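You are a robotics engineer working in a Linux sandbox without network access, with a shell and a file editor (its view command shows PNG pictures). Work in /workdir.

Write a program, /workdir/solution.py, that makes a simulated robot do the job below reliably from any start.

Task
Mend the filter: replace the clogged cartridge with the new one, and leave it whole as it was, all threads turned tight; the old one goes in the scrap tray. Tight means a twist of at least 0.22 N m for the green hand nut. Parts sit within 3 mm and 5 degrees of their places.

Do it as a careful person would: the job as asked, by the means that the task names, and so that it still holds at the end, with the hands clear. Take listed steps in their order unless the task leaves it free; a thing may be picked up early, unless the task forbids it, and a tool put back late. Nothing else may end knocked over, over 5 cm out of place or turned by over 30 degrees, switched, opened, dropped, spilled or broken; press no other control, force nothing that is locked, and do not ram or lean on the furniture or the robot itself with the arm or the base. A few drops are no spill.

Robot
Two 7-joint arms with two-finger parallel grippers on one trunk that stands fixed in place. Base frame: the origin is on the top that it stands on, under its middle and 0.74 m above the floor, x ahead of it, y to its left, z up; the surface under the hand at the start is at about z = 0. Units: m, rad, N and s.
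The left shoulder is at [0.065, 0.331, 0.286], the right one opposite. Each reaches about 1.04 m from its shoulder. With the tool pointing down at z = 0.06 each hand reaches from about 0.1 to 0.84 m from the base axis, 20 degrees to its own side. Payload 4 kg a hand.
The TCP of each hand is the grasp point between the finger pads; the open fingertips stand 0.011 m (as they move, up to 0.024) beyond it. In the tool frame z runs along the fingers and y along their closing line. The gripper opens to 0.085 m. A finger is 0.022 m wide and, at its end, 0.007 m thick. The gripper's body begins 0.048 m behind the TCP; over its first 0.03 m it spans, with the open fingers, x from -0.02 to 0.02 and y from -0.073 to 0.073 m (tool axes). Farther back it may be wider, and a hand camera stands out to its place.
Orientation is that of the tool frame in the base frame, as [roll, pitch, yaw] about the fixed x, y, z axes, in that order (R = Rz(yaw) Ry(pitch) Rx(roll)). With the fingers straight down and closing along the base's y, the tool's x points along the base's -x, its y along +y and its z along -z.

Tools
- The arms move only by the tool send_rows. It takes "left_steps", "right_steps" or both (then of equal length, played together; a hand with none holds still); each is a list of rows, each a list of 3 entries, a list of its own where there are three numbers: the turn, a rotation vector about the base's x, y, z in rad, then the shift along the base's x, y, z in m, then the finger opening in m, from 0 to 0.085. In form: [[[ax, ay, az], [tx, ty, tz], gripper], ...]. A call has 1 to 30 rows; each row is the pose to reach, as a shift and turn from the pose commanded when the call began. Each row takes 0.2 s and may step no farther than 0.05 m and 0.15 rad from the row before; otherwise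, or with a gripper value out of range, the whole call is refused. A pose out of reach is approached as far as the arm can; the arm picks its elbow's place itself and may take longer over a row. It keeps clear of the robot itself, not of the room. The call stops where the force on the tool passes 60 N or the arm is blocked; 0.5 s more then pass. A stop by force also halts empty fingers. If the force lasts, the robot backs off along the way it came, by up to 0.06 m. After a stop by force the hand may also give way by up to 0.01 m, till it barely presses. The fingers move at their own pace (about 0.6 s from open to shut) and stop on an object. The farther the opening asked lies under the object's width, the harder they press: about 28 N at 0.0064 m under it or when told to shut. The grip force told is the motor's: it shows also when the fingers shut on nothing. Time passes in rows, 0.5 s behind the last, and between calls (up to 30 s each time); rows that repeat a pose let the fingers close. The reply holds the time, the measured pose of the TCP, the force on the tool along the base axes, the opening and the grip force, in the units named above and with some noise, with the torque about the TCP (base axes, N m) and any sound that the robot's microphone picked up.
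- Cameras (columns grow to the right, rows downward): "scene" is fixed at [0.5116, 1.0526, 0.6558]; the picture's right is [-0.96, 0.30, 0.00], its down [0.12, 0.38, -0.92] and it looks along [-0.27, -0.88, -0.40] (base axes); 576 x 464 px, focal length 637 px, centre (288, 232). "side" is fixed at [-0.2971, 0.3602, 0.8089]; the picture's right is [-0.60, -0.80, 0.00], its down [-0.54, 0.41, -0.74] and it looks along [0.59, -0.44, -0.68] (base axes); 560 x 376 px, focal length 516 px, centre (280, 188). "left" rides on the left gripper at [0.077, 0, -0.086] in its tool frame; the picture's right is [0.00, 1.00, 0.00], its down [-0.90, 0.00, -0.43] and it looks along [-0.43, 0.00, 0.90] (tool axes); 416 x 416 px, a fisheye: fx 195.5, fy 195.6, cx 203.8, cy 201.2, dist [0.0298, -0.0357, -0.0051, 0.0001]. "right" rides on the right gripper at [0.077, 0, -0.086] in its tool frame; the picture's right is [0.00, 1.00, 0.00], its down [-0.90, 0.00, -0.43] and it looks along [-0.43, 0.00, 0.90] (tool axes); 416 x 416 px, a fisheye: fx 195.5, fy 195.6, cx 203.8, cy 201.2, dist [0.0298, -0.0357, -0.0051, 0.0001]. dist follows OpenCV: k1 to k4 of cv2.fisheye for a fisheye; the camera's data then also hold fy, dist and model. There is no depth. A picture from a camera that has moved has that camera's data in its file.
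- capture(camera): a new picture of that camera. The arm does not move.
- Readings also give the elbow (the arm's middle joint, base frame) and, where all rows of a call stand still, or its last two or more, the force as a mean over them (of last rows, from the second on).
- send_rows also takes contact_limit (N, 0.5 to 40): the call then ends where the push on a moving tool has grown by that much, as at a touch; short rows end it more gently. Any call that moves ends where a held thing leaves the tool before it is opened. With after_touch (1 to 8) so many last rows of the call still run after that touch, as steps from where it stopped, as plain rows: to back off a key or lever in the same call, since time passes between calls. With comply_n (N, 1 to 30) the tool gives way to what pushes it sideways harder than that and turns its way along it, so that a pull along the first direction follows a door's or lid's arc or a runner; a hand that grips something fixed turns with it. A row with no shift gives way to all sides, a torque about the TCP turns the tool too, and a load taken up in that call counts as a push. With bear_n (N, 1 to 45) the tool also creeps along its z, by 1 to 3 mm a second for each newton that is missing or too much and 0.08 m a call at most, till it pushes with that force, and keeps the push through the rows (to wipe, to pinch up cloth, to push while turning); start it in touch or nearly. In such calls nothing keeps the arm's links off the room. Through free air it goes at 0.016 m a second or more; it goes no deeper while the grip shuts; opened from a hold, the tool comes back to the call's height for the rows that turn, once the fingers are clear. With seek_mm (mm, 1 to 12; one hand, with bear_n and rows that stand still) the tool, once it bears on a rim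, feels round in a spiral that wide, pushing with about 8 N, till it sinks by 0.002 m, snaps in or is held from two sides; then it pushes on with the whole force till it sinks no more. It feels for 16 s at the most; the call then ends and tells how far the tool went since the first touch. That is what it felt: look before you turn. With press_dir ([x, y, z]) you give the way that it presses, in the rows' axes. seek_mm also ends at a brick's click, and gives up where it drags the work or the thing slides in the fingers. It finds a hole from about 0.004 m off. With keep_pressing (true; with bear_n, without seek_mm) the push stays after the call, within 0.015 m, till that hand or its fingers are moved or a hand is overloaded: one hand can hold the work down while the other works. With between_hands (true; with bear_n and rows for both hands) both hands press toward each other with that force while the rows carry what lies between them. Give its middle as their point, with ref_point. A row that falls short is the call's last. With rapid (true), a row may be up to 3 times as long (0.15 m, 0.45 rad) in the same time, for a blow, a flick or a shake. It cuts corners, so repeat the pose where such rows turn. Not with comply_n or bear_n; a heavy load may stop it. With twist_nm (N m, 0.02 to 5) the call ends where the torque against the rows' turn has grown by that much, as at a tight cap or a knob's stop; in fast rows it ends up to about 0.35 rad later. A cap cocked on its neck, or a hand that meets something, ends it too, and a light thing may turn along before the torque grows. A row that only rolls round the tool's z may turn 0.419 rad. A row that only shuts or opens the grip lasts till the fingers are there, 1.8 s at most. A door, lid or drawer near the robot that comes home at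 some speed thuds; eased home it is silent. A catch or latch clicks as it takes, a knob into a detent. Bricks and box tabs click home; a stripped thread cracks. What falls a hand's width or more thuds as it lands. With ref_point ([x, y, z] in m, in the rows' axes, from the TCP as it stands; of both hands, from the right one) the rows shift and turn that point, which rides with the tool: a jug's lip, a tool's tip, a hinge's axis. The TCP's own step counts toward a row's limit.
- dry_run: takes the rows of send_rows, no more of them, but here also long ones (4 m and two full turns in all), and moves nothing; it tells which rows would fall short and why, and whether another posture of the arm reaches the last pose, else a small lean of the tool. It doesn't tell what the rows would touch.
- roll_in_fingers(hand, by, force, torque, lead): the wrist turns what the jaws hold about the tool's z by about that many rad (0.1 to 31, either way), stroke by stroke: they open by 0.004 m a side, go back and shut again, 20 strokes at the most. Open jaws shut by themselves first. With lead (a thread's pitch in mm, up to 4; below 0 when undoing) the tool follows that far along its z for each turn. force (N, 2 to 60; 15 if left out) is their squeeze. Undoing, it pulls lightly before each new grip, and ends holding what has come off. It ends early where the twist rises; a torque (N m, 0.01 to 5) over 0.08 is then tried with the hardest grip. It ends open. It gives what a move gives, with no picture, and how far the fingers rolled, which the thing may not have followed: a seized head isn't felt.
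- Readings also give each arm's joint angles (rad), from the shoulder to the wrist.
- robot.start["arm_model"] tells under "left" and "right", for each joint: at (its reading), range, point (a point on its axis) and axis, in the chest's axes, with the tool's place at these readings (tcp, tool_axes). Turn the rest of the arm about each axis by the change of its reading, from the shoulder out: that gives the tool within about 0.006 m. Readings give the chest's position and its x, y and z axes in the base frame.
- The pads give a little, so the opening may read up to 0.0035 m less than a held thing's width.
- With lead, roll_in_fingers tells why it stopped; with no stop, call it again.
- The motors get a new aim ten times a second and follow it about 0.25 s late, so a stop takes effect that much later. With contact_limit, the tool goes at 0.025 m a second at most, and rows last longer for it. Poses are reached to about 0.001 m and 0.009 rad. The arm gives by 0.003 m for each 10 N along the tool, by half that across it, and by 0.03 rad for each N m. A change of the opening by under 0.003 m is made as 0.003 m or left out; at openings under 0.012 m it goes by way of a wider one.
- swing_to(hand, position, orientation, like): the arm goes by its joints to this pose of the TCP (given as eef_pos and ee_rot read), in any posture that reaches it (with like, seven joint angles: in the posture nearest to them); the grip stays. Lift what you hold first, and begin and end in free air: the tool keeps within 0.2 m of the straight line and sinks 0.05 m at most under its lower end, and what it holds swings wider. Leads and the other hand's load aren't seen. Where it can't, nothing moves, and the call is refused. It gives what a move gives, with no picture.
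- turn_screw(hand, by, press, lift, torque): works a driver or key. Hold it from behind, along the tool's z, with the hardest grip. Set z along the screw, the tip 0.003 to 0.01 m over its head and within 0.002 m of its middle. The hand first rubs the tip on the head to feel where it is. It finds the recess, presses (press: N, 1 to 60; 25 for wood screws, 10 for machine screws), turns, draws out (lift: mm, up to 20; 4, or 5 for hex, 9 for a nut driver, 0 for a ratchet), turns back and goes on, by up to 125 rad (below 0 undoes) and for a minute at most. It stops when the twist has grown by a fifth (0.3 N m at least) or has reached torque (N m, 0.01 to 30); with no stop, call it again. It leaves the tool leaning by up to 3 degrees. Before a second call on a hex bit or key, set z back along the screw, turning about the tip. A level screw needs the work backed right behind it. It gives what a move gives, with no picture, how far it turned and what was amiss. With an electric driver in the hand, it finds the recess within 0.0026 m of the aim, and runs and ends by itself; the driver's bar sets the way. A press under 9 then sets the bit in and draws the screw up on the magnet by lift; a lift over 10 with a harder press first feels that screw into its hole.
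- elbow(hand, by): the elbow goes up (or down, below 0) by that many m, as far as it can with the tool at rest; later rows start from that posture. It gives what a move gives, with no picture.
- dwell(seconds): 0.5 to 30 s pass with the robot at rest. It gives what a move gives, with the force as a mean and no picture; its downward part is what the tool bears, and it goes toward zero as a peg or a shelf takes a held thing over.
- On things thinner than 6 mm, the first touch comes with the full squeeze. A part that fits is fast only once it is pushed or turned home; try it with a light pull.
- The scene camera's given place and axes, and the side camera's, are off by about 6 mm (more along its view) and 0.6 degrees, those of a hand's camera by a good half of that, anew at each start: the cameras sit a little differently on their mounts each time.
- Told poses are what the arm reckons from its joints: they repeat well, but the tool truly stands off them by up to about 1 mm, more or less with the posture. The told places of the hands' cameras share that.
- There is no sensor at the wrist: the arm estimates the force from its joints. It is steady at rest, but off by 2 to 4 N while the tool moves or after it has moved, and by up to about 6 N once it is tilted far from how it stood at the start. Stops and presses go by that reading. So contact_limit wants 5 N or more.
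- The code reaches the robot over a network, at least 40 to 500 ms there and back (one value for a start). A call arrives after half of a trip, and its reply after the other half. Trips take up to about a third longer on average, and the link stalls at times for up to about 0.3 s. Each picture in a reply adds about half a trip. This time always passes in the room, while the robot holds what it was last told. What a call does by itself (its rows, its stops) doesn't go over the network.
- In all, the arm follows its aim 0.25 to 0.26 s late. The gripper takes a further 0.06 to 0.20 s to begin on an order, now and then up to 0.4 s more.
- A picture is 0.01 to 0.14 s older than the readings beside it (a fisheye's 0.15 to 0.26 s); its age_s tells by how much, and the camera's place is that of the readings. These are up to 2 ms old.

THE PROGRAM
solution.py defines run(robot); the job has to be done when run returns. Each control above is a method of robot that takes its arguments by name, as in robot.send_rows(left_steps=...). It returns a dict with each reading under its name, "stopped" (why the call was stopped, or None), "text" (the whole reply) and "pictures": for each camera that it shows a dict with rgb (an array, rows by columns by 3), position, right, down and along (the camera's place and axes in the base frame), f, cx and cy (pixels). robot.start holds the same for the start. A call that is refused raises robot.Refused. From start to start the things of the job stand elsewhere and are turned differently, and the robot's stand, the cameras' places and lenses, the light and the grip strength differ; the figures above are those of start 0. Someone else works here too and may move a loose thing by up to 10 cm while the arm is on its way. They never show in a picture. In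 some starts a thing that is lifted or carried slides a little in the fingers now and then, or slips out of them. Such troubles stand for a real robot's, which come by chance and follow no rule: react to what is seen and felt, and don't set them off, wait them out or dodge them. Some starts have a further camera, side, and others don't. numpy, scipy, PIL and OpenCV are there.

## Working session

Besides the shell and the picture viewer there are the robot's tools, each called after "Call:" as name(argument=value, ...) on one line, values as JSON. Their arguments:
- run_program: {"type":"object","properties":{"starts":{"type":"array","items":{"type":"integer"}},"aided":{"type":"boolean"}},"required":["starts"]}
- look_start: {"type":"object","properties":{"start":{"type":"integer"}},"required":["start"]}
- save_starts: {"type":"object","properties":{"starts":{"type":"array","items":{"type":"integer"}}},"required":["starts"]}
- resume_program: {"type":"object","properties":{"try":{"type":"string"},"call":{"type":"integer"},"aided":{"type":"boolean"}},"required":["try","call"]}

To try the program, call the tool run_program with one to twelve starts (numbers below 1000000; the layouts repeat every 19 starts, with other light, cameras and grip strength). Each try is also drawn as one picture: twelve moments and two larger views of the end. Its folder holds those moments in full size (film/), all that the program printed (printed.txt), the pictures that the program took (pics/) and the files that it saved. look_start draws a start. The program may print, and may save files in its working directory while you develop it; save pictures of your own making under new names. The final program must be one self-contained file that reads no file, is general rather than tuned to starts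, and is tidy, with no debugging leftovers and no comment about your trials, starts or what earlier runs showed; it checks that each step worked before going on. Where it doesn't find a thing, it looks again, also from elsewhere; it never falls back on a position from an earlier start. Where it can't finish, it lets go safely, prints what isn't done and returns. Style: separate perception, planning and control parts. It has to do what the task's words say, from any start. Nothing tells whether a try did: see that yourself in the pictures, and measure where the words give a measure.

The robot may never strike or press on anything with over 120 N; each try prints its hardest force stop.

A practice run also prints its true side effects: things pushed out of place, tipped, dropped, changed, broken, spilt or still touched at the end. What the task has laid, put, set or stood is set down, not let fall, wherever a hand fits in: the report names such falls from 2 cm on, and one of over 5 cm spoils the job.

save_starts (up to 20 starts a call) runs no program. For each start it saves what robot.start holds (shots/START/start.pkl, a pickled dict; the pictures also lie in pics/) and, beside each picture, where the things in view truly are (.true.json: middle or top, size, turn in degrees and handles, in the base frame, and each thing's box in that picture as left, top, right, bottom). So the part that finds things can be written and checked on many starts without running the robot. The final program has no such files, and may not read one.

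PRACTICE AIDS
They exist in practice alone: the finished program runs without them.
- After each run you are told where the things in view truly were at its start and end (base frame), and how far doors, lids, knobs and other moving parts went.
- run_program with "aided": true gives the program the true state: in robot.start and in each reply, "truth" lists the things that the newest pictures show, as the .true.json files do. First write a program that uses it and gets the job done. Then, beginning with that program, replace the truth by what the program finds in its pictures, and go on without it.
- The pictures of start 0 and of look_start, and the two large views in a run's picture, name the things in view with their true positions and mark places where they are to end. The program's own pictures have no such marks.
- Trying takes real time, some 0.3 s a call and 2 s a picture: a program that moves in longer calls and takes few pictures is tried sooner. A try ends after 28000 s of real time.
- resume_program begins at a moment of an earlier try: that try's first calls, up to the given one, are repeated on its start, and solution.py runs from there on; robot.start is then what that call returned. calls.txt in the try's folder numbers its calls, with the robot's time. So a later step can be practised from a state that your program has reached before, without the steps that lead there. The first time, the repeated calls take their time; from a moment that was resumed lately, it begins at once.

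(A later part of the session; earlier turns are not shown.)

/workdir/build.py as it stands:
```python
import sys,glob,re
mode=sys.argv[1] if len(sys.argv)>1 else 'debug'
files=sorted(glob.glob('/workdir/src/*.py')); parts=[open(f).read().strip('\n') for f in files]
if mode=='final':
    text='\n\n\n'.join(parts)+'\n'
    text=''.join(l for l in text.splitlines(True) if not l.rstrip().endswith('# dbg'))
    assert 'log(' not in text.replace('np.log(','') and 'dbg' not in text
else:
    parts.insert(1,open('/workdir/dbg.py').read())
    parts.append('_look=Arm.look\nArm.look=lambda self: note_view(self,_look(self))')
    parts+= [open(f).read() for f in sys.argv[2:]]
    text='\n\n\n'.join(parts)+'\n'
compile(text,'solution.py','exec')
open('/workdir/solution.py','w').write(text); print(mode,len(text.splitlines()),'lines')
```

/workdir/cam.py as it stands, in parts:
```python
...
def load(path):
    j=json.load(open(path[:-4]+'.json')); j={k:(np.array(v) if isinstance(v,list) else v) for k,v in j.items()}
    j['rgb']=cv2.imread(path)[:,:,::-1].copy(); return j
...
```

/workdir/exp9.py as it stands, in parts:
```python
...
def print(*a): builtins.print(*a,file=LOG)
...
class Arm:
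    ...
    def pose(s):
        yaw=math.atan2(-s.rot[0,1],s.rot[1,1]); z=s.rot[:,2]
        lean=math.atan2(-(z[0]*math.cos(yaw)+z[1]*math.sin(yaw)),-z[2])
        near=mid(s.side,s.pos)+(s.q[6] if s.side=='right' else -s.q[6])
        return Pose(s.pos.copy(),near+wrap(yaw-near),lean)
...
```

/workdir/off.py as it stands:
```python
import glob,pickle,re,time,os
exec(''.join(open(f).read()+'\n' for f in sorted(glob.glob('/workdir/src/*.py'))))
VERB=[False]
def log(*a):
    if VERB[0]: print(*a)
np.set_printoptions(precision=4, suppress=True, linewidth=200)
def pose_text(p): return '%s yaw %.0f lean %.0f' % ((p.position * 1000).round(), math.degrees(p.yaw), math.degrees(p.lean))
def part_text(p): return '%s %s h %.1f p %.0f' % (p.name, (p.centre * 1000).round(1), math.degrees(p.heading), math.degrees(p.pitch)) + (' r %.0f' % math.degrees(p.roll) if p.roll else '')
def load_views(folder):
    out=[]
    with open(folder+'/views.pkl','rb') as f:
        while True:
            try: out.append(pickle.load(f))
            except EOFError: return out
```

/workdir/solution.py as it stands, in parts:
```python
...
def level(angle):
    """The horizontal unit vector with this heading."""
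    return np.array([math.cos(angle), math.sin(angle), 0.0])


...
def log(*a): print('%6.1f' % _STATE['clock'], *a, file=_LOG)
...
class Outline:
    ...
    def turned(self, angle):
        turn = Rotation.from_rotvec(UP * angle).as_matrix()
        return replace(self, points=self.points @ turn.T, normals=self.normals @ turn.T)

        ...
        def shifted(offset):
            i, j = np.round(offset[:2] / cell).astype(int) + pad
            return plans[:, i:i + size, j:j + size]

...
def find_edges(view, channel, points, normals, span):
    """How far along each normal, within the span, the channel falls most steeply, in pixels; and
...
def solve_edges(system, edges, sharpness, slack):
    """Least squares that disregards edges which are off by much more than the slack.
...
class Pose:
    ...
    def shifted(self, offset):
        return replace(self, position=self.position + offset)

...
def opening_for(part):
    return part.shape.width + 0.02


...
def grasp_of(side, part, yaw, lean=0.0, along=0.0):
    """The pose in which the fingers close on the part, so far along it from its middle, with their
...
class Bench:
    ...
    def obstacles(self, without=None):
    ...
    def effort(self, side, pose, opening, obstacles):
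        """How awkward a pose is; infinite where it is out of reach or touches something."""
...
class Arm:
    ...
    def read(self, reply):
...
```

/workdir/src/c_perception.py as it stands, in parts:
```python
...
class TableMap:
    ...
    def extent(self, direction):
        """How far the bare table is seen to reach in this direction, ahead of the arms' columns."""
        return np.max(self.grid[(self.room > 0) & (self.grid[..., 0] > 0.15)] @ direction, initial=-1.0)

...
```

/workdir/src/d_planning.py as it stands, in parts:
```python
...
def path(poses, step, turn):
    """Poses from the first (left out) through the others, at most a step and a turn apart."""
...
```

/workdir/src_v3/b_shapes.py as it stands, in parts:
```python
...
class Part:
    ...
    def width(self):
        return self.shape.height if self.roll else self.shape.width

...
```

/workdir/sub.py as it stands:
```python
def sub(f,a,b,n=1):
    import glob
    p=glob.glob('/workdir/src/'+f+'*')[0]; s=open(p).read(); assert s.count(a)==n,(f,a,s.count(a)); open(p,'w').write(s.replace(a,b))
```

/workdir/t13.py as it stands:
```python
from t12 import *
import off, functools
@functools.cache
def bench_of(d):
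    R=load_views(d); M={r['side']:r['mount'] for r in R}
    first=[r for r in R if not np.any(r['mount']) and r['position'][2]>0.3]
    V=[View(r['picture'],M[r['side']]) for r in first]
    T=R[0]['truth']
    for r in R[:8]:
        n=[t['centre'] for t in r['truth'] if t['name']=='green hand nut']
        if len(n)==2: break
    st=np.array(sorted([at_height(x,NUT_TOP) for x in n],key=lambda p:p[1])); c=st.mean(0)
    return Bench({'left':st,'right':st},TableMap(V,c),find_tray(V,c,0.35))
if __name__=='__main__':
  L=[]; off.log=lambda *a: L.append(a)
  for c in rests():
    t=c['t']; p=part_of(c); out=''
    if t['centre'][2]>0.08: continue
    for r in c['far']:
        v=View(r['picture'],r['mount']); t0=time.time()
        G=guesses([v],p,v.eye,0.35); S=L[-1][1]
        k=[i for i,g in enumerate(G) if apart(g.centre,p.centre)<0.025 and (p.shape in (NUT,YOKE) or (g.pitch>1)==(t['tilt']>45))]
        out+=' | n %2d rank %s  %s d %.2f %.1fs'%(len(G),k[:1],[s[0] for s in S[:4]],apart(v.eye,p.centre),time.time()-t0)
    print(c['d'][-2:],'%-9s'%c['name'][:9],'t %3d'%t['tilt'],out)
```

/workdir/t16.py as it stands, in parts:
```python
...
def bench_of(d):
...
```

View /workdir/v/a.png

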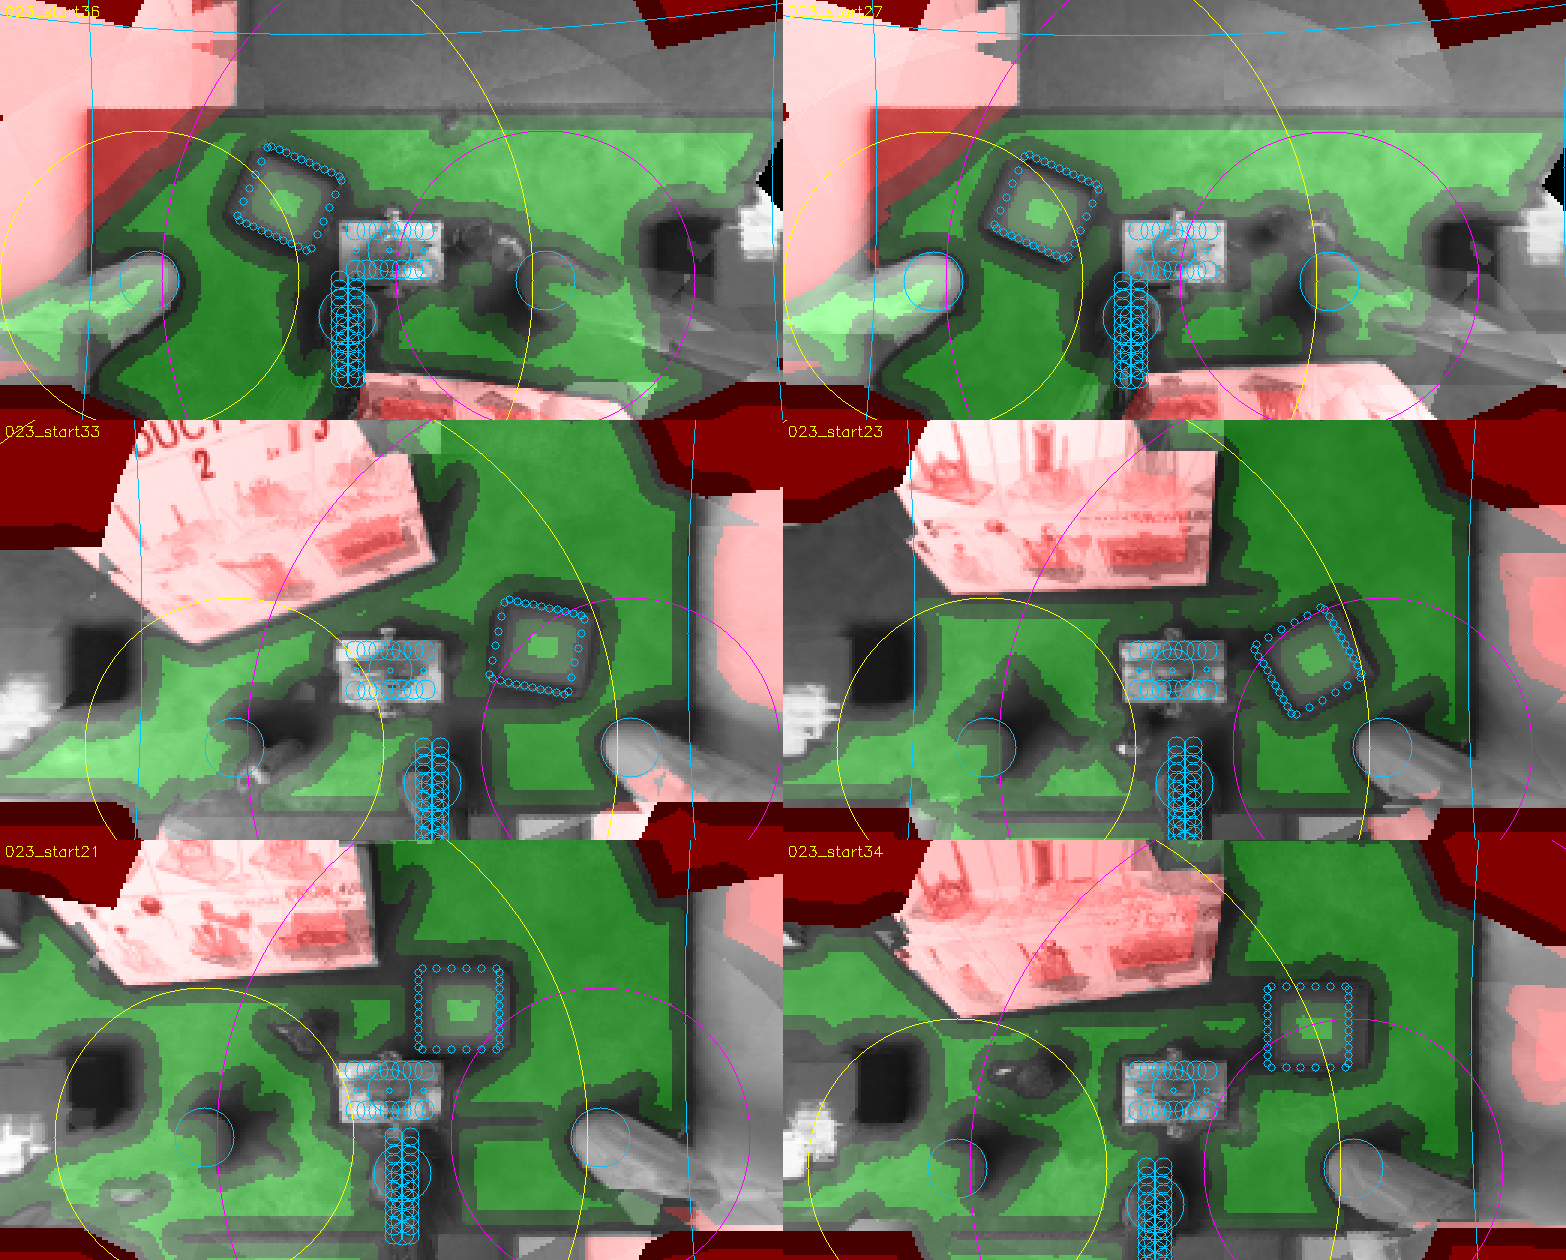

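```bash
cd /workdir && cat > t26.py <<'E'
from t16 import *
import sys,warnings; warnings.simplefilter('ignore')
for d in sys.argv[1:]:
    b=bench_of('runs/'+d); t=b.table
    print(d, 'centre',b.centre.round(3),'width',{k:round(v,3) for k,v in b.width.items()},'ext x %.3f +y %.3f -y %.3f'%(t.extent([1,0,0]),t.extent([0,1,0]),t.extent([0,-1,0])),'tray',b.tray.centre.round(2), len(b.V))
E
python t26.py 023_start36 023_start27 023_start33 023_start23 023_start21 023_start34
```

```text
023_start36 centre [ 0.111 -0.07   0.   ] width {'left': 0.425, 'right': np.float64(0.706)} ext x 0.336 +y 0.409 -y 0.706 tray [0.2 0.1 0. ] 7
023_start27 centre [ 0.112 -0.07   0.   ] width {'left': 0.425, 'right': np.float64(0.719)} ext x 0.337 +y 0.416 -y 0.719 tray [0.18 0.14 0.  ] 7
023_start33 centre [0.189 0.07  0.   ] width {'left': np.float64(0.485), 'right': 0.425} ext x 0.635 +y 0.485 -y 0.425 tray [ 0.23 -0.17  0.  ] 7
023_start23 centre [0.188 0.02  0.   ] width {'left': np.float64(0.45), 'right': np.float64(0.47)} ext x 0.633 +y 0.450 -y 0.470 tray [ 0.2  -0.21  0.  ] 8
023_start21 centre [0.139 0.021 0.   ] width {'left': np.float64(0.671), 'right': np.float64(0.469)} ext x 0.595 +y 0.671 -y 0.469 tray [ 0.27 -0.09  0.  ] 8
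023_start34 centre [ 0.19 -0.03  0.  ] width {'left': np.float64(0.621), 'right': np.float64(0.524)} ext x 0.630 +y 0.621 -y 0.524 tray [ 0.3  -0.26  0.  ] 8
```

```bash
cd /workdir && cat t15.py | head -60; ls shots | head -50 | tr '\n' ' '; python - <<'E'
import json,glob,os
for s in sorted(int(x) for x in os.listdir('shots')):
    seen={}
    for f in glob.glob(f'shots/{s}/**/*.true.json',recursive=True):
        d=json.load(open(f))
        items=d if isinstance(d,list) else d.get('things',d)
        for t in (items if isinstance(items,list) else []):
            seen[t.get('name')]=t
    k=[k for k in seen if k and 'new' in k]
    print(s, [(seen[x].get('middle') or seen[x].get('top')) for x in k])
E
```

```text
# offline: spots for a nominal sequence on stored layouts
from t13 import *
import sys
seen=set()
for d in sorted(glob.glob('runs/01[3-6]_start*'),reverse=True):
    lay=int(d.split('start')[1])%19
    if lay in seen or not os.path.exists(d+'/views.pkl'): continue
    try: b=bench_of(d)
    except Exception as e: continue
    seen.add(lay)
    new=[x for r in load_views(d)[:14] for x in r['truth'] if x['name']=='new cartridge'][0]
    P=[b.seat(Part(nm,sh,'x',np.zeros(3),stud=st),'left') for nm,sh,st in (('rnut',NUT,0),('lnut',NUT,1),('yoke',YOKE,None),('bell',BELL,None),('old',CARTRIDGE,None))]
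    N=Part('new',CARTRIDGE,'light',np.array(new['centre'])); N=N.resting(at_height(N.centre,0)); b.parts=P+[N]
    main=max(SIDES,key=lambda s:apart(shoulder(s),b.tray.centre)); out=''
    for p in P[:4]:
        g=min(b.grasps(p,main),key=lambda o:o.cost); h=Hold.of(p,g.pose); O=b.spots(h,g.side)
        if not O: out+=' NONE'; continue
        o=min(O,key=lambda o:o.cost); p.become(o.rest); out+=' %s(%4.0f,%4.0f)%.1f'%(g.side[0],*(o.rest.centre[:2]*1000),o.cost)
    g=min(b.grasps(N,main),key=lambda o:o.cost)
    print('%2d'%lay,main[0],'w %.2f %.2f x %.2f'%(b.width['left'],b.width['right'],b.table.extent([1,0,0])),'f',(b.centre[:2]*1000).round(),out,'new',g.side[0],'%.1f'%g.cost,(N.centre[:2]*1000).round(),round(g.pose.lean,2))
0 1 10 11 12 13 14 15 16 17 18 2 3 4 5 6 7 8 9 0 [None]
1 [None]
2 [None]
3 [None]
4 [None]
5 [None]
6 [None]
7 [None]
8 [None]
9 [None]
10 [None]
11 [None]
12 [None]
13 [None]
14 [None]
15 [None]
16 [None]
17 [None]
18 [None]
```

```bash
cd /workdir && python - <<'E'
import json,glob,os
for s in sorted(int(x) for x in os.listdir('shots')):
    seen={}
    for f in glob.glob(f'shots/{s}/**/*.true.json',recursive=True):
        d=json.load(open(f))
        items=d if isinstance(d,list) else d.get('things',d)
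        for t in (items if isinstance(items,list) else []):
            seen[t.get('name')]=t
    k=[k for k in seen if k and ('new' in k or 'tray' in k)]
    print(s, [(x,seen[x].get('centre')) for x in k])
E
```

```text
0 [('new cartridge', [0.27, 0.208, 0.048]), ('scrap tray', [0.178, -0.125, 0.018])]
1 [('new cartridge', [0.27, 0.219, 0.048]), ('scrap tray', None)]
2 [('new cartridge', [0.228, 0.16, 0.048]), ('scrap tray', [0.269, -0.095, 0.018])]
3 [('new cartridge', [0.284, 0.1, 0.048]), ('scrap tray', [0.34, -0.118, 0.018])]
4 [('new cartridge', [0.089, 0.076, 0.048]), ('scrap tray', None)]
5 [('new cartridge', [0.192, 0.224, 0.048]), ('scrap tray', [0.211, -0.273, 0.018])]
6 [('new cartridge', [0.321, 0.136, 0.048]), ('scrap tray', [0.206, -0.124, 0.018])]
7 [('new cartridge', [0.186, 0.186, 0.048]), ('scrap tray', [0.211, -0.225, 0.018])]
8 [('new cartridge', [0.157, -0.246, 0.048]), ('scrap tray', None)]
9 [('new cartridge', [0.162, 0.231, 0.048]), ('scrap tray', [0.331, -0.134, 0.018])]
10 [('new cartridge', [0.213, 0.279, 0.048]), ('scrap tray', [0.334, -0.144, 0.018])]
11 [('new cartridge', [0.224, -0.007, 0.048]), ('scrap tray', None)]
12 [('new cartridge', [0.133, 0.182, 0.048]), ('scrap tray', None)]
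13 [('new cartridge', [0.077, 0.153, 0.048]), ('scrap tray', [0.328, -0.13, 0.018])]
14 [('new cartridge', [0.057, 0.237, 0.048]), ('scrap tray', None)]
15 [('new cartridge', [0.218, 0.196, 0.048]), ('scrap tray', [0.294, -0.255, 0.018])]
16 [('new cartridge', [0.039, 0.185, 0.048]), ('scrap tray', None)]
17 [('new cartridge', [0.135, -0.212, 0.048]), ('scrap tray', None)]
18 [('new cartridge', [0.156, 0.149, 0.048]), ('scrap tray', [0.335, -0.237, 0.018])]
```

```bash
cd /workdir && PYTHONPATH=. python - <<'E'
from sub import sub
sub('c','''        return point[0] > -0.05 and all(self.extent(way) > point @ way for way in np.array([[1, 0, 0], [0, 1, 0], [0, -1, 0]]))
''','''        ways = [level(turn) for turn in (0.0, math.pi / 2, -math.pi / 2)]
        return point[0] > -0.05 and all(self.extent(way) > point @ way for way in ways)
''')
E
python build.py final; awk 'length>120{print FILENAME": "FNR": "length}' solution.py; wc solution.py
cat > lint.py <<'E'
import ast,re,collections
s=open('solution.py').read(); t=ast.parse(s)
words=collections.Counter(re.findall(r'[A-Za-z_]\w*',s))
names=set()
for n in ast.walk(t):
    if isinstance(n,(ast.FunctionDef,ast.ClassDef)): names.add(n.name)
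    if isinstance(n,ast.Name) and isinstance(n.ctx,ast.Store): names.add(n.id)
    if isinstance(n,ast.Attribute) and isinstance(n.ctx,ast.Store): names.add(n.attr)
    if isinstance(n,ast.alias): names.add(n.asname or n.name)
    if isinstance(n,ast.arg): names.add(n.arg)
print('once:',[n for n in names if words[n]<2])
for f in ast.walk(t):
    if isinstance(f,ast.FunctionDef):
        st={n.id for n in ast.walk(f) if isinstance(n,ast.Name) and isinstance(n.ctx,ast.Store)}|{a.arg for a in f.args.args}
        ld={n.id for n in ast.walk(f) if isinstance(n,ast.Name) and isinstance(n.ctx,ast.Load)}
        u=st-ld-{'_','self','cls'}
        if u: print(f.name,'unused',u)
import builtins
defined=names|set(dir(builtins))|{n.name for n in ast.walk(t) if isinstance(n,ast.ExceptHandler) and n.name}
print('undefined:',{n.id for n in ast.walk(t) if isinstance(n,ast.Name) and n.id not in defined})
print('dbg' in s, 'log(' in re.sub(r'np\.log\(','',s))
E
python lint.py; python -c "import solution"
```

```text
final 1683 lines
solution.py: 344: 125
solution.py: 957: 131
solution.py: 1021: 122
solution.py: 1376: 125
 1683  9392 81131 solution.py
once: ['__add__', 'run']
match unused {'total'}
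undefined: set()
False False
```

```bash
cd /workdir && for n in 344 957 1021 1376; do sed -n "$((n-3)),$((n+3))p" solution.py; echo ---; done
```

```text
        facing = np.sum(turned.normals * (view.eye - centre - turned.points), axis=1) > 0
        points = centre + turned.points + swell * turned.normals - np.outer(facing, UP * outline.depth)
        system = np.c_[turned.normals[:, :2], np.cross(turned.points, turned.normals)[:, 2], np.ones(len(points))]
        change, agreeing = solve_edges(system / pixel, *find_edges(view, outline.channel, points, turned.normals, span), 0.4)
        centre[:2] += change[:2]
        heading, swell = heading + change[2], swell + change[3]
    return (centre, heading) if agreeing.mean() > 0.5 and abs(swell) < 0.001 + 0.8 * pixel else None
---
            for side, yaw, lean in itertools.product(SIDES, part.heading + np.arange(4) * math.pi / 2, (0, 0.4, -0.4)):
                pose = Pose.of(side, tips - behind * ahead, yaw, lean)
                pose, push = pose.shifted(-finger_reach(0.0) * pose.axes[:, 2]), (length + 0.008) * ahead
                cost = (self.effort(side, pose, 0.0, self.obstacles()) + self.effort(side, pose.shifted(push), 0.0, obstacles)) / 2
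                cost += 7 * (not tipping) + abs(lean) + length - min(gaps[2] / AMPLE, 1.0) + 0.8 * (side != preferred)
                options.append(Option(cost + 2 * self.failed_like(pose), side, pose, replace(part), 0.0, push))
        return options
---
        if part.pitch != LYING:
            return 0.0
        along = max(0.004, part.shape.height / 2 - 0.025)
        return min(self.effort(side, grasp_of(side, part, part.heading + turn, lean, along), opening_for(part), obstacles)
                   for turn, lean in ((0.0, 0.8), (math.pi, -0.6)))

    def lookouts(self, side, point, height):
---
                found = [(share, guess) for share, guess in found if self.bench.in_sight(guess, view.eye)]
                looks = len(tried) + 2
                for share, guess in sorted(found, key=lambda entry: -entry[0]):
                    if len(tried) < looks and not any(np.linalg.norm(guess.centre - other.centre) < 0.01 for other in tried):
                        tried.append(guess)
                        if self.inspect(part, guess):
                            return
---
```

```bash
cd /workdir && PYTHONPATH=. python - <<'E'
from sub import sub
sub('c','''        change, agreeing = solve_edges(system / pixel, *find_edges(view, outline.channel, points, turned.normals, span), 0.4)
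''','''        edges, sharpness = find_edges(view, outline.channel, points, turned.normals, span)
        change, agreeing = solve_edges(system / pixel, edges, sharpness, 0.4)
''')
sub('d','''                cost = (self.effort(side, pose, 0.0, self.obstacles()) + self.effort(side, pose.shifted(push), 0.0, obstacles)) / 2
''','''                cost = (self.effort(side, pose, 0.0, self.obstacles())
                        + self.effort(side, pose.shifted(push), 0.0, obstacles)) / 2
''')
sub('d','''        return min(self.effort(side, grasp_of(side, part, part.heading + turn, lean, along), opening_for(part), obstacles)
                   for turn, lean in ((0.0, 0.8), (math.pi, -0.6)))
''','''        grasps = [grasp_of(side, part, part.heading + turn, lean, along) for turn, lean in ((0, 0.8), (math.pi, -0.6))]
        return min(self.effort(side, grasp, opening_for(part), obstacles) for grasp in grasps)
''')
sub('f','''                    if len(tried) < looks and not any(np.linalg.norm(guess.centre - other.centre) < 0.01 for other in tried):
''','''                    fresh = all(np.linalg.norm(guess.centre - other.centre) >= 0.01 for other in tried)
                    if fresh and len(tried) < looks:
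''')
E
python build.py final; awk 'length>120{print FILENAME": "FNR": "length}' solution.py; python lint.py; cp solution.py final_v1.py
```

```text
final 1686 lines
once: ['__add__', 'run']
match unused {'total'}
undefined: set()
False False
```

Call:
run_program(starts=[119,120,121,122,123,124,125,126,127,128,129,130])

```text
start 119: the program ran to its end; ended at 993 s after 510 calls; force stops 0; side effects: none; picture: runs/024_start119/film.png
truly, at the start (base frame, m): new cartridge middle [0.192, 0.224, 0.048], turned -124.0 degrees; filter bell middle [0.189, -0.03, 0.101], turned -90.0 degrees; clamp yoke middle [0.189, -0.03, 0.146], turned -90.0 degrees; green hand nut middle [0.189, 0.026, 0.165], turned -90.0 degrees; green hand nut middle [0.189, -0.086, 0.165], turned -90.0 degrees; scrap tray top [0.211, -0.273, 0.004], turned 87.0 degrees; filter leaflet middle [0.424, 0.252, 0.133], turned -87.0 degrees; scrap tray middle [0.211, -0.273, 0.018], turned -93.0 degrees
truly, at the end (base frame, m): new cartridge middle [0.189, -0.031, 0.088], turned -124.0 degrees; filter bell middle [0.189, -0.029, 0.1], turned -90.0 degrees; clamp yoke middle [0.189, -0.029, 0.146], turned -90.0 degrees; green hand nut middle [0.189, 0.026, 0.165], turned -135.0 degrees; green hand nut middle [0.189, -0.086, 0.165], turned -130.0 degrees; clogged cartridge middle [0.208, -0.275, 0.052], turned -106.0 degrees; scrap tray top [0.211, -0.273, 0.004], turned 87.0 degrees
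truly, parts that move: mailer right inner wall turns from 90 (shut) to 0 (open) degrees: 0 at the start, 0 to 0 on the way, 0 at the end; mailer right wall top turns from 90 (shut) to 0 (open) degrees: 0 at the start, 0 to 0 on the way, 0 at the end
The filter is mended.

start 120: the program ran to its end; ended at 984 s after 508 calls; force stops 0; side effects: none; picture: runs/024_start120/film.png
truly, at the start (base frame, m): new cartridge middle [0.321, 0.137, 0.048], turned 69.0 degrees; filter bell middle [0.189, 0.07, 0.101], turned -90.0 degrees; clamp yoke middle [0.189, 0.07, 0.146], turned -90.0 degrees; green hand nut middle [0.189, 0.126, 0.165], turned -90.0 degrees; green hand nut middle [0.189, 0.014, 0.165], turned -90.0 degrees; scrap tray top [0.206, -0.124, 0.004], turned 97.0 degrees; filter leaflet middle [0.522, 0.199, 0.133], turned -94.0 degrees; scrap tray middle [0.206, -0.124, 0.018], turned -83.0 degrees
truly, at the end (base frame, m): new cartridge middle [0.189, 0.071, 0.088], turned 70.0 degrees; filter bell middle [0.189, 0.07, 0.1], turned -90.0 degrees; clamp yoke middle [0.19, 0.071, 0.146], turned -90.0 degrees; green hand nut middle [0.189, 0.126, 0.165], turned -127.0 degrees; green hand nut middle [0.189, 0.014, 0.165], turned -133.0 degrees; clogged cartridge middle [0.203, -0.127, 0.052], turned -106.0 degrees; scrap tray top [0.206, -0.124, 0.004], turned 97.0 degrees
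truly, parts that move: mailer right inner wall turns from 90 (shut) to 0 (open) degrees: 0 at the start, 0 to 0 on the way, 0 at the end; mailer right lid wing turns from 90 (shut) to 0 (open) degrees: 0 at the start, 0 to 0 on the way, 0 at the end; mailer right wall top turns from 90 (shut) to 0 (open) degrees: 0 at the start, 0 to 0 on the way, 0 at the end; mailer right back ear turns from 90 (shut) to 0 (open) degrees: 0 at the start, 0 to 0 on the way, 0 at the end
The filter is mended.

start 121: the program ran to its end; ended at 1173 s after 531 calls; force stops 0; side effects: none; picture: runs/024_start121/film.png
truly, at the start (base frame, m): new cartridge middle [0.186, 0.186, 0.048], turned -166.0 degrees; filter bell middle [0.189, -0.03, 0.101], turned -90.0 degrees; clamp yoke middle [0.189, -0.03, 0.146], turned -90.0 degrees; green hand nut middle [0.189, 0.026, 0.165], turned -90.0 degrees; green hand nut middle [0.189, -0.086, 0.165], turned -90.0 degrees; scrap tray top [0.211, -0.225, 0.004], turned 68.0 degrees; filter leaflet middle [0.46, 0.198, 0.133], turned -98.0 degrees; scrap tray middle [0.211, -0.225, 0.018], turned -112.0 degrees
truly, at the end (base frame, m): new cartridge middle [0.189, -0.03, 0.088], turned 180.0 degrees; filter bell middle [0.189, -0.03, 0.1], turned -96.0 degrees; clamp yoke middle [0.189, -0.03, 0.146], turned -91.0 degrees; green hand nut middle [0.189, 0.026, 0.165], turned -131.0 degrees; green hand nut middle [0.189, -0.086, 0.165], turned 169.0 degrees; clogged cartridge middle [0.213, -0.227, 0.052], turned -106.0 degrees; scrap tray top [0.211, -0.225, 0.004], turned 68.0 degrees
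truly, parts that move: mailer right inner wall turns from 90 (shut) to 0 (open) degrees: 0 at the start, 0 to 0 on the way, 0 at the end
Trouble: the fingers did not close on the right nut.
The filter is mended.

start 122: the program ran to its end; ended at 927 s after 512 calls; force stops 0; side effects: none; picture: runs/024_start122/film.png
truly, at the start (base frame, m): new cartridge middle [0.157, -0.246, 0.048], turned 153.0 degrees; filter bell middle [0.111, -0.07, 0.101], turned 90.0 degrees; clamp yoke middle [0.111, -0.07, 0.146], turned 90.0 degrees; green hand nut middle [0.111, -0.126, 0.165], turned 90.0 degrees; green hand nut middle [0.111, -0.014, 0.165], turned 90.0 degrees; scrap tray top [0.181, 0.138, 0.004], turned -113.0 degrees; label middle [0.155, -0.575, 0.075], turned 90.0 degrees
truly, at the end (base frame, m): new cartridge middle [0.11, -0.07, 0.088], turned 108.0 degrees; filter bell middle [0.111, -0.07, 0.1], turned 105.0 degrees; clamp yoke middle [0.111, -0.069, 0.146], turned 90.0 degrees; green hand nut middle [0.111, -0.126, 0.165], turned -56.0 degrees; green hand nut middle [0.111, -0.014, 0.165], turned -52.0 degrees; clogged cartridge middle [0.178, 0.141, 0.052], turned 90.0 degrees; scrap tray top [0.181, 0.138, 0.004], turned -113.0 degrees
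The filter is mended.

start 123: the program ran to its end; ended at 1323 s after 605 calls; force stops 0; side effects: none; picture: runs/024_start123/film.png
truly, at the start (base frame, m): new cartridge middle [0.162, 0.231, 0.048], turned 64.0 degrees; filter bell middle [0.189, 0.07, 0.101], turned -90.0 degrees; clamp yoke middle [0.189, 0.07, 0.146], turned -90.0 degrees; green hand nut middle [0.189, 0.126, 0.165], turned -90.0 degrees; green hand nut middle [0.189, 0.014, 0.165], turned -90.0 degrees; scrap tray top [0.331, -0.134, 0.004], turned 112.0 degrees; filter leaflet middle [0.456, 0.218, 0.133], turned -78.0 degrees
truly, at the end (base frame, m): new cartridge middle [0.189, 0.07, 0.088], turned 78.0 degrees; filter bell middle [0.189, 0.069, 0.1], turned -60.0 degrees; clamp yoke middle [0.189, 0.07, 0.146], turned -90.0 degrees; green hand nut middle [0.189, 0.126, 0.165], turned -118.0 degrees; green hand nut middle [0.189, 0.014, 0.165], turned -65.0 degrees; clogged cartridge middle [0.332, -0.131, 0.052], turned -90.0 degrees; scrap tray top [0.331, -0.134, 0.004], turned 112.0 degrees
Trouble: the bell slipped out of the fingers.
Trouble: the left arm did not get where it was sent (None).
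The filter is mended.

start 124: the program ran to its end; ended at 1058 s after 537 calls; force stops 0; side effects: none; picture: runs/024_start124/film.png
truly, at the start (base frame, m): new cartridge middle [0.213, 0.279, 0.048], turned 68.0 degrees; filter bell middle [0.189, 0.02, 0.101], turned -90.0 degrees; clamp yoke middle [0.189, 0.02, 0.146], turned -90.0 degrees; green hand nut middle [0.189, 0.076, 0.165], turned -90.0 degrees; green hand nut middle [0.189, -0.036, 0.165], turned -90.0 degrees; scrap tray top [0.334, -0.143, 0.004], turned 85.0 degrees; scrap tray middle [0.334, -0.143, 0.018], turned -95.0 degrees; filter leaflet middle [0.472, 0.18, 0.133], turned -85.0 degrees
truly, at the end (base frame, m): new cartridge middle [0.189, 0.02, 0.088], turned 68.0 degrees; filter bell middle [0.19, 0.02, 0.1], turned -165.0 degrees; clamp yoke middle [0.19, 0.021, 0.146], turned 90.0 degrees; green hand nut middle [0.189, 0.076, 0.165], turned 168.0 degrees; green hand nut middle [0.189, -0.036, 0.165], turned 165.0 degrees; clogged cartridge middle [0.338, -0.148, 0.052], turned -90.0 degrees; scrap tray top [0.334, -0.143, 0.004], turned 85.0 degrees
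truly, parts that move: mailer right inner wall turns from 90 (shut) to 0 (open) degrees: 0 at the start, 0 to 0 on the way, 0 at the end; mailer right wall top turns from 90 (shut) to 0 (open) degrees: 0 at the start, 0 to 0 on the way, 0 at the end
Trouble: the fingers did not close on the yoke.
The filter is mended.

start 125: the program ran to its end; ended at 1123 s after 507 calls; force stops 0; side effects: none; picture: runs/024_start125/film.png
truly, at the start (base frame, m): new cartridge middle [0.224, -0.007, 0.048], turned 88.0 degrees; filter bell middle [0.139, 0.02, 0.101], turned -90.0 degrees; clamp yoke middle [0.139, 0.02, 0.146], turned -90.0 degrees; green hand nut middle [0.139, 0.076, 0.165], turned -90.0 degrees; green hand nut middle [0.139, -0.036, 0.165], turned -90.0 degrees; scrap tray top [0.068, -0.155, 0.004], turned 84.0 degrees; filter leaflet middle [0.39, 0.119, 0.133], turned -87.0 degrees
truly, at the end (base frame, m): new cartridge middle [0.139, 0.021, 0.088], turned 73.0 degrees; filter bell middle [0.14, 0.02, 0.1], turned -105.0 degrees; clamp yoke middle [0.14, 0.02, 0.146], turned -90.0 degrees; green hand nut middle [0.139, 0.076, 0.165], turned 149.0 degrees; green hand nut middle [0.139, -0.036, 0.165], turned 157.0 degrees; clogged cartridge middle [0.068, -0.158, 0.052], turned -61.0 degrees; scrap tray top [0.068, -0.155, 0.004], turned 84.0 degrees
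The filter is mended.

start 126: the program ran to its end; ended at 948 s after 512 calls; force stops 0; side effects: none; picture: runs/024_start126/film.png
truly, at the start (base frame, m): new cartridge middle [0.133, 0.182, 0.048], turned 174.0 degrees; filter bell middle [0.139, 0.02, 0.101], turned -90.0 degrees; clamp yoke middle [0.139, 0.02, 0.146], turned -90.0 degrees; green hand nut middle [0.139, 0.076, 0.165], turned -90.0 degrees; green hand nut middle [0.139, -0.036, 0.165], turned -90.0 degrees; scrap tray top [0.034, -0.164, 0.004], turned 123.0 degrees; filter leaflet middle [0.393, 0.262, 0.133], turned -85.0 degrees
truly, at the end (base frame, m): new cartridge middle [0.139, 0.02, 0.088], turned -156.0 degrees; filter bell middle [0.139, 0.02, 0.1], turned -135.0 degrees; clamp yoke middle [0.139, 0.02, 0.146], turned -90.0 degrees; green hand nut middle [0.139, 0.076, 0.165], turned -143.0 degrees; green hand nut middle [0.139, -0.036, 0.165], turned -143.0 degrees; clogged cartridge middle [0.033, -0.167, 0.052], turned -166.0 degrees; scrap tray top [0.034, -0.164, 0.004], turned 123.0 degrees
The filter is mended.

start 127: the program ran to its end; ended at 1099 s after 509 calls; force stops 0; side effects: none; picture: runs/024_start127/film.png
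truly, at the start (base frame, m): new cartridge middle [0.077, 0.153, 0.048], turned -16.0 degrees; filter bell middle [0.189, 0.07, 0.101], turned -90.0 degrees; clamp yoke middle [0.189, 0.07, 0.146], turned -90.0 degrees; green hand nut middle [0.189, 0.126, 0.165], turned -90.0 degrees; green hand nut middle [0.189, 0.014, 0.165], turned -90.0 degrees; scrap tray top [0.328, -0.13, 0.004], turned 94.0 degrees; filter leaflet middle [0.422, 0.21, 0.133], turned -100.0 degrees; scrap tray middle [0.328, -0.13, 0.018], turned -86.0 degrees
truly, at the end (base frame, m): filter bell middle [0.189, 0.07, 0.1], turned -89.0 degrees; clamp yoke middle [0.19, 0.07, 0.146], turned -90.0 degrees; green hand nut middle [0.189, 0.126, 0.165], turned -130.0 degrees; green hand nut middle [0.189, 0.014, 0.165], turned 169.0 degrees; clogged cartridge middle [0.333, -0.131, 0.052], turned -90.0 degrees; scrap tray top [0.328, -0.13, 0.004], turned 94.0 degrees
The filter is mended.

start 128: the program ran to its end; ended at 1162 s after 521 calls; force stops 0; side effects: none; picture: runs/024_start128/film.png
truly, at the start (base frame, m): new cartridge middle [0.057, 0.237, 0.048], turned 146.0 degrees; filter bell middle [0.189, 0.07, 0.101], turned -90.0 degrees; clamp yoke middle [0.189, 0.07, 0.146], turned -90.0 degrees; green hand nut middle [0.189, 0.126, 0.165], turned -90.0 degrees; green hand nut middle [0.189, 0.014, 0.165], turned -90.0 degrees; scrap tray top [0.225, -0.172, 0.004], turned 82.0 degrees; filter leaflet middle [0.393, 0.228, 0.133], turned -71.0 degrees; label feeder middle [0.19, 0.575, 0.038], turned -90.0 degrees
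truly, at the end (base frame, m): new cartridge middle [0.188, 0.07, 0.088], turned -154.0 degrees; filter bell middle [0.189, 0.069, 0.1], turned -91.0 degrees; clamp yoke middle [0.189, 0.069, 0.146], turned -90.0 degrees; green hand nut middle [0.189, 0.126, 0.165], turned 166.0 degrees; green hand nut middle [0.189, 0.014, 0.165], turned -135.0 degrees; clogged cartridge middle [0.228, -0.175, 0.052], turned -106.0 degrees; scrap tray top [0.225, -0.172, 0.004], turned 82.0 degrees
The filter is mended.

start 129: the program ran to its end; ended at 944 s after 515 calls; force stops 0; side effects: none; picture: runs/024_start129/film.png
truly, at the start (base frame, m): new cartridge middle [0.218, 0.196, 0.048], turned -93.0 degrees; filter bell middle [0.189, -0.03, 0.101], turned -90.0 degrees; clamp yoke middle [0.189, -0.03, 0.146], turned -90.0 degrees; green hand nut middle [0.189, 0.026, 0.165], turned -90.0 degrees; green hand nut middle [0.189, -0.086, 0.165], turned -90.0 degrees; scrap tray top [0.294, -0.255, 0.004], turned 88.0 degrees; filter leaflet middle [0.437, 0.134, 0.133], turned -82.0 degrees; scrap tray middle [0.294, -0.255, 0.018], turned -92.0 degrees
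truly, at the end (base frame, m): new cartridge middle [0.19, -0.03, 0.088], turned -108.0 degrees; filter bell middle [0.189, -0.03, 0.1], turned -93.0 degrees; clamp yoke middle [0.19, -0.031, 0.146], turned -90.0 degrees; green hand nut middle [0.189, 0.026, 0.165], turned -128.0 degrees; green hand nut middle [0.189, -0.086, 0.165], turned -70.0 degrees; clogged cartridge middle [0.299, -0.255, 0.052], turned -105.0 degrees; scrap tray top [0.294, -0.255, 0.004], turned 88.0 degrees
The filter is mended.

start 130: the program ran to its end; ended at 1042 s after 554 calls; force stops 0; side effects: none; picture: runs/024_start130/film.png
truly, at the start (base frame, m): new cartridge middle [0.039, 0.185, 0.048], turned 7.0 degrees; filter bell middle [0.189, 0.07, 0.101], turned -90.0 degrees; clamp yoke middle [0.189, 0.07, 0.146], turned -90.0 degrees; green hand nut middle [0.189, 0.126, 0.165], turned -90.0 degrees; green hand nut middle [0.189, 0.014, 0.165], turned -90.0 degrees; scrap tray top [0.128, -0.152, 0.004], turned 71.0 degrees; filter leaflet middle [0.485, 0.19, 0.133], turned -102.0 degrees
truly, at the end (base frame, m): new cartridge middle [0.189, 0.07, 0.088], turned -68.0 degrees; filter bell middle [0.189, 0.07, 0.1], turned -90.0 degrees; clamp yoke middle [0.19, 0.071, 0.146], turned -90.0 degrees; green hand nut middle [0.189, 0.126, 0.165], turned 56.0 degrees; green hand nut middle [0.189, 0.014, 0.165], turned -135.0 degrees; clogged cartridge middle [0.128, -0.151, 0.052], turned -91.0 degrees; scrap tray top [0.128, -0.152, 0.004], turned 71.0 degrees
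truly, parts that move: mailer right inner wall turns from 90 (shut) to 0 (open) degrees: 0 at the start, 0 to 0 on the way, 0 at the end; mailer right lid wing turns from 90 (shut) to 0 (open) degrees: 0 at the start, 0 to 0 on the way, 0 at the end; mailer right wall top turns from 90 (shut) to 0 (open) degrees: 0 at the start, 0 to 0 on the way, 0 at the end
Trouble: the left nut slipped out of the fingers.
The filter is mended.
```

View /workdir/runs/024_start127/film.png

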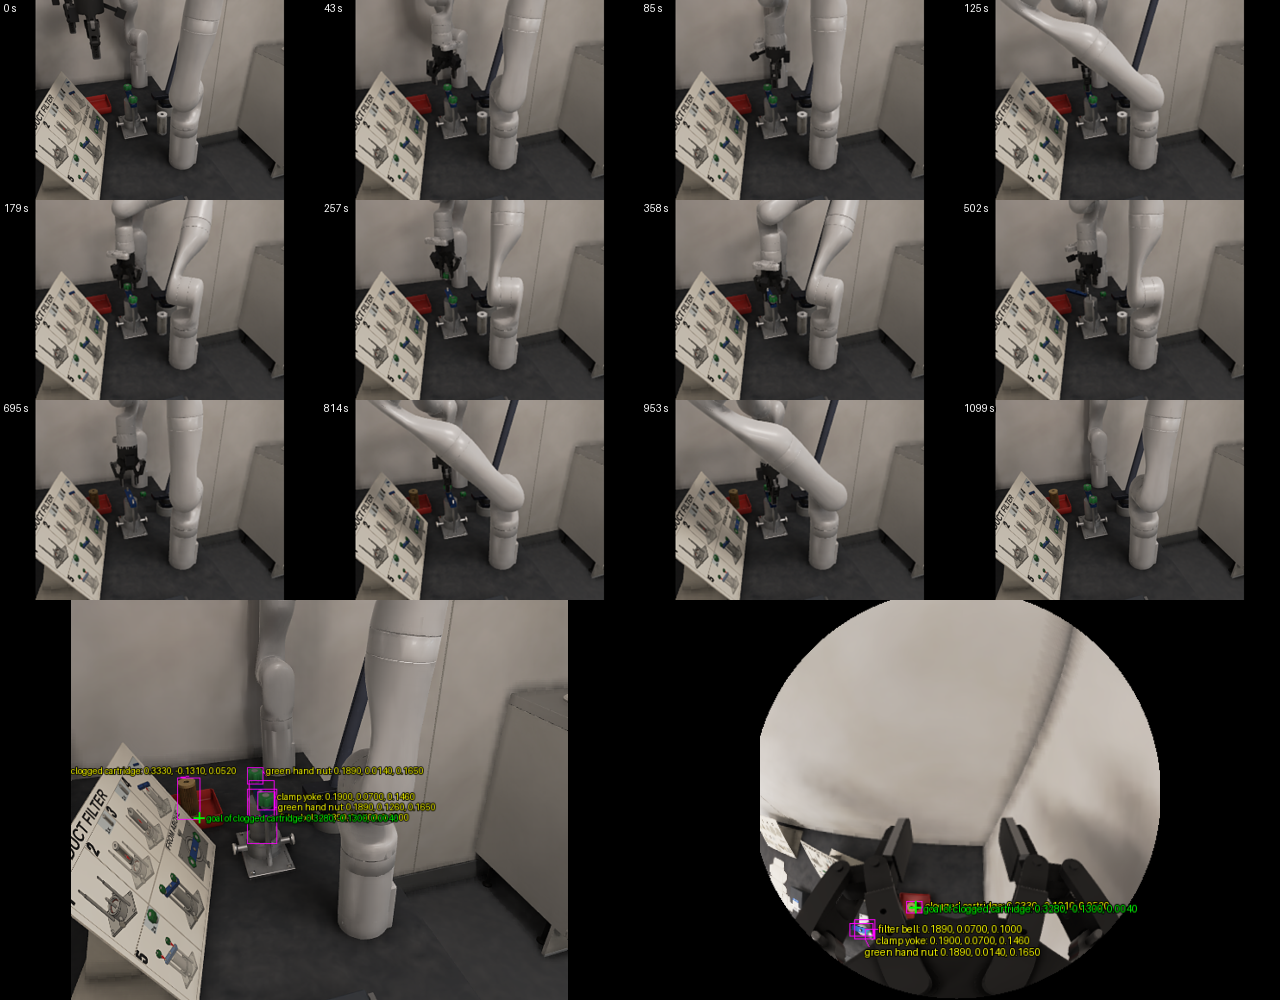

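```bash
cd /workdir; ls runs/024_start123; ls runs/024_start123/pics | head; ls runs/024_start123/pics | wc -l; head -5 runs/024_start123/calls.txt | cut -c1-300
```

```text
calls.txt
film
film.png
pics
printed.txt
solution.py
000_left.json
000_left.png
000_right.json
000_right.png
000_scene.json
000_scene.png
000_side.json
000_side.png
007_right.json
007_right.png
140
1 8.0 s swing_to
2 16.0 s swing_to
3 16.5 s dry_run
4 19.6 s send_rows
5 20.1 s capture
```

```bash
cd /workdir && cat > pv.py <<'E'
# montage of a try's own pictures: pv.py folder cols size from to
import sys,glob,cv2,numpy as np,os
d,cols,size,a,b=sys.argv[1],*map(int,sys.argv[2:6])
F=[f for f in sorted(glob.glob(f'runs/{d}/pics/*.png')) if a<=int(os.path.basename(f).split('_')[0])<=b]
ims=[]
for f in F:
    im=cv2.resize(cv2.imread(f),(size,size),interpolation=cv2.INTER_AREA); cv2.putText(im,os.path.basename(f)[:-4],(3,14),0,0.45,(0,255,255),1); ims.append(im)
while len(ims)%cols: ims.append(ims[0]*0)
cv2.imwrite('v/a.png',np.vstack([np.hstack(ims[i:i+cols]) for i in range(0,len(ims),cols)])); print(len(F))
E
ls runs/024_start127/pics/*.png | xargs -n1 basename | tr '\n' ' '; python pv.py 024_start127 5 300 215 330
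```

```text
000_left.png 000_right.png 000_scene.png 000_side.png 007_right.png 011_right.png 016_right.png 020_right.png 023_right.png 027_right.png 031_right.png 038_left.png 041_left.png 045_left.png 051_left.png 055_left.png 058_left.png 062_left.png 066_left.png 071_left.png 158_left.png 162_left.png 241_left.png 245_left.png 249_left.png 259_left.png 264_left.png 278_left.png 282_left.png 286_left.png 292_left.png 298_left.png 306_right.png 310_right.png 319_right.png 327_left.png 341_left.png 345_left.png 349_left.png 358_left.png 363_left.png 367_left.png 444_left.png 449_left.png 453_left.png 530_left.png 535_left.png 545_left.png 550_left.png 559_left.png 563_left.png 564_left.png 14
```

View /workdir/v/a.png

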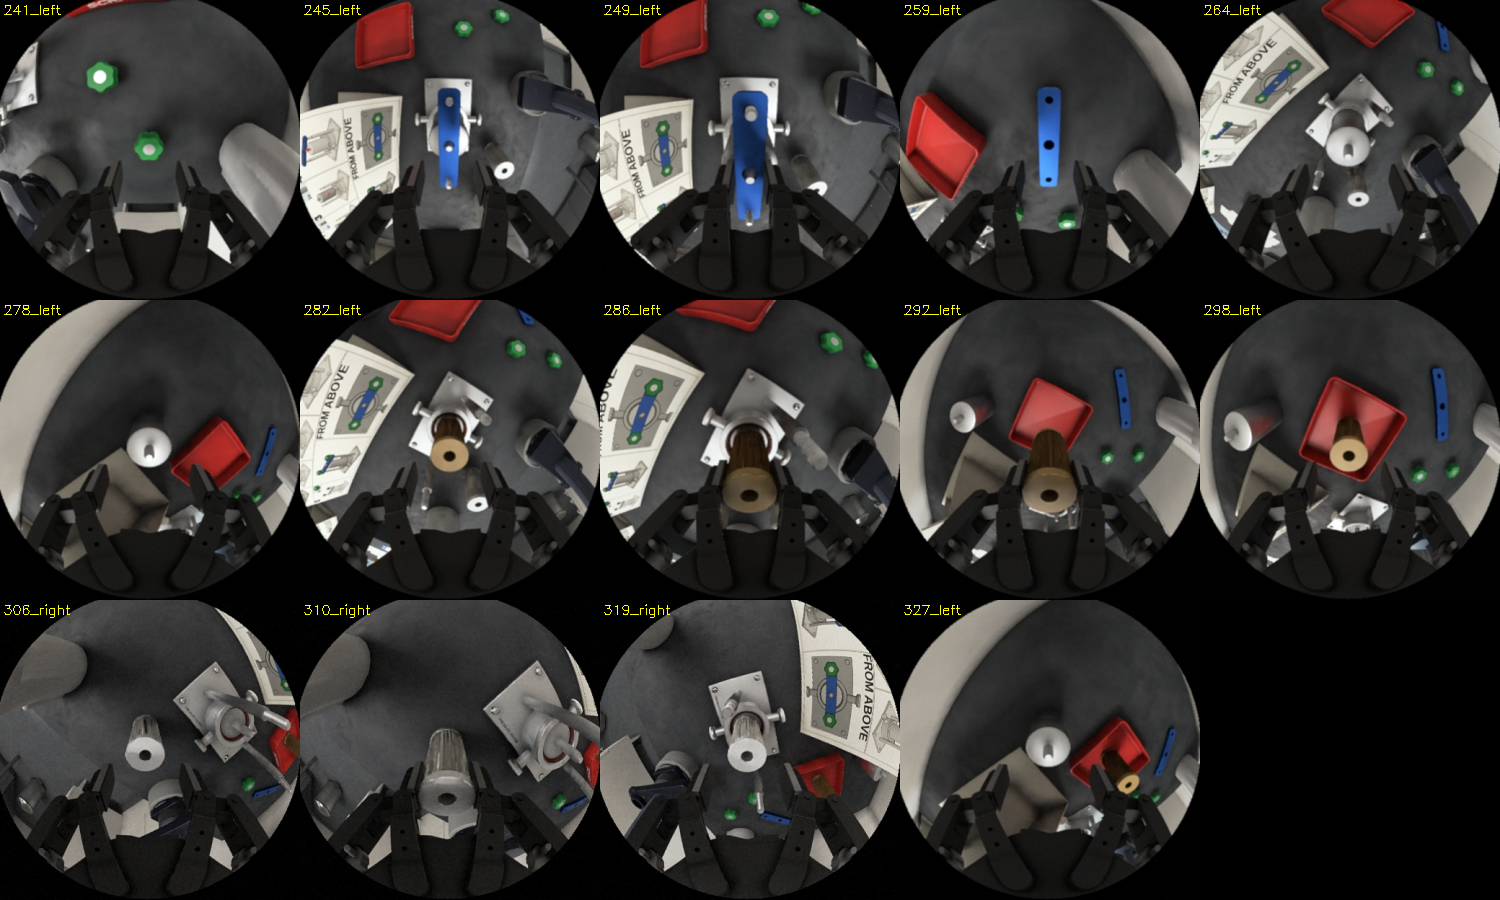

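```bash
cd /workdir && for s in 121 123 124 130; do echo $s; ls runs/024_start$s/pics/*.png | xargs -n1 basename | sed 's/.png//; s/_left/l/; s/_right/r/' | tr '\n' ' '; echo; done; python pv.py 024_start123 6 260 255 420
```

```text
121
000l 000r 000_scene 000_side 007r 011r 015r 021r 025r 029r 033r 036r 043l 047l 052l 056l 060l 064l 067l 074l 158l 162l 240l 244l 248l 259l 263l 279l 283l 287l 292l 298l 305r 310r 319r 327l 341l 345l 349l 360l 365l 374l 378l 383l 387l 391l 468l 474l 478l 554l 560l 570l 574l 583l 587l 588l 
123
000l 000r 000_scene 000_side 007r 011r 016r 020r 023r 027r 031r 038l 041l 045l 051l 055l 059l 063l 066l 071l 156l 161l 237l 241l 246l 255l 260l 275l 279l 283l 289l 295l 304r 308r 318r 325l 337l 341l 345l 349l 368l 376l 391l 395l 399l 406l 409l 412l 418l 422l 426l 502l 508l 513l 517l 521l 525l 536l 541l 545l 552l 555l 558l 630l 635l 644l 649l 658l 662l 663l 
124
000l 000r 000_scene 000_side 007r 011r 014r 019r 023r 026r 030r 033r 040l 043l 047l 052l 056l 059l 063l 066l 073l 158l 162l 241l 246l 250l 261l 265l 280l 284l 289l 294l 299l 308r 312r 322r 329l 343l 348l 358l 363l 368l 372l 377l 386l 390l 394l 471l 476l 480l 556l 563l 572l 576l 585l 589l 590l 
130
000l 000r 000_scene 000_side 007r 011r 016r 020r 023r 027r 030r 037l 040l 044l 050l 054l 057l 061l 064l 069l 154l 158l 237l 241l 246l 251l 255l 266l 270l 275l 286l 291l 306l 310l 314l 320l 326l 335r 339r 348r 356l 370l 375l 379l 390l 393l 396l 399l 404l 408l 412l 489l 495l 499l 575l 580l 590l 594l 603l 607l 608l 
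24
```

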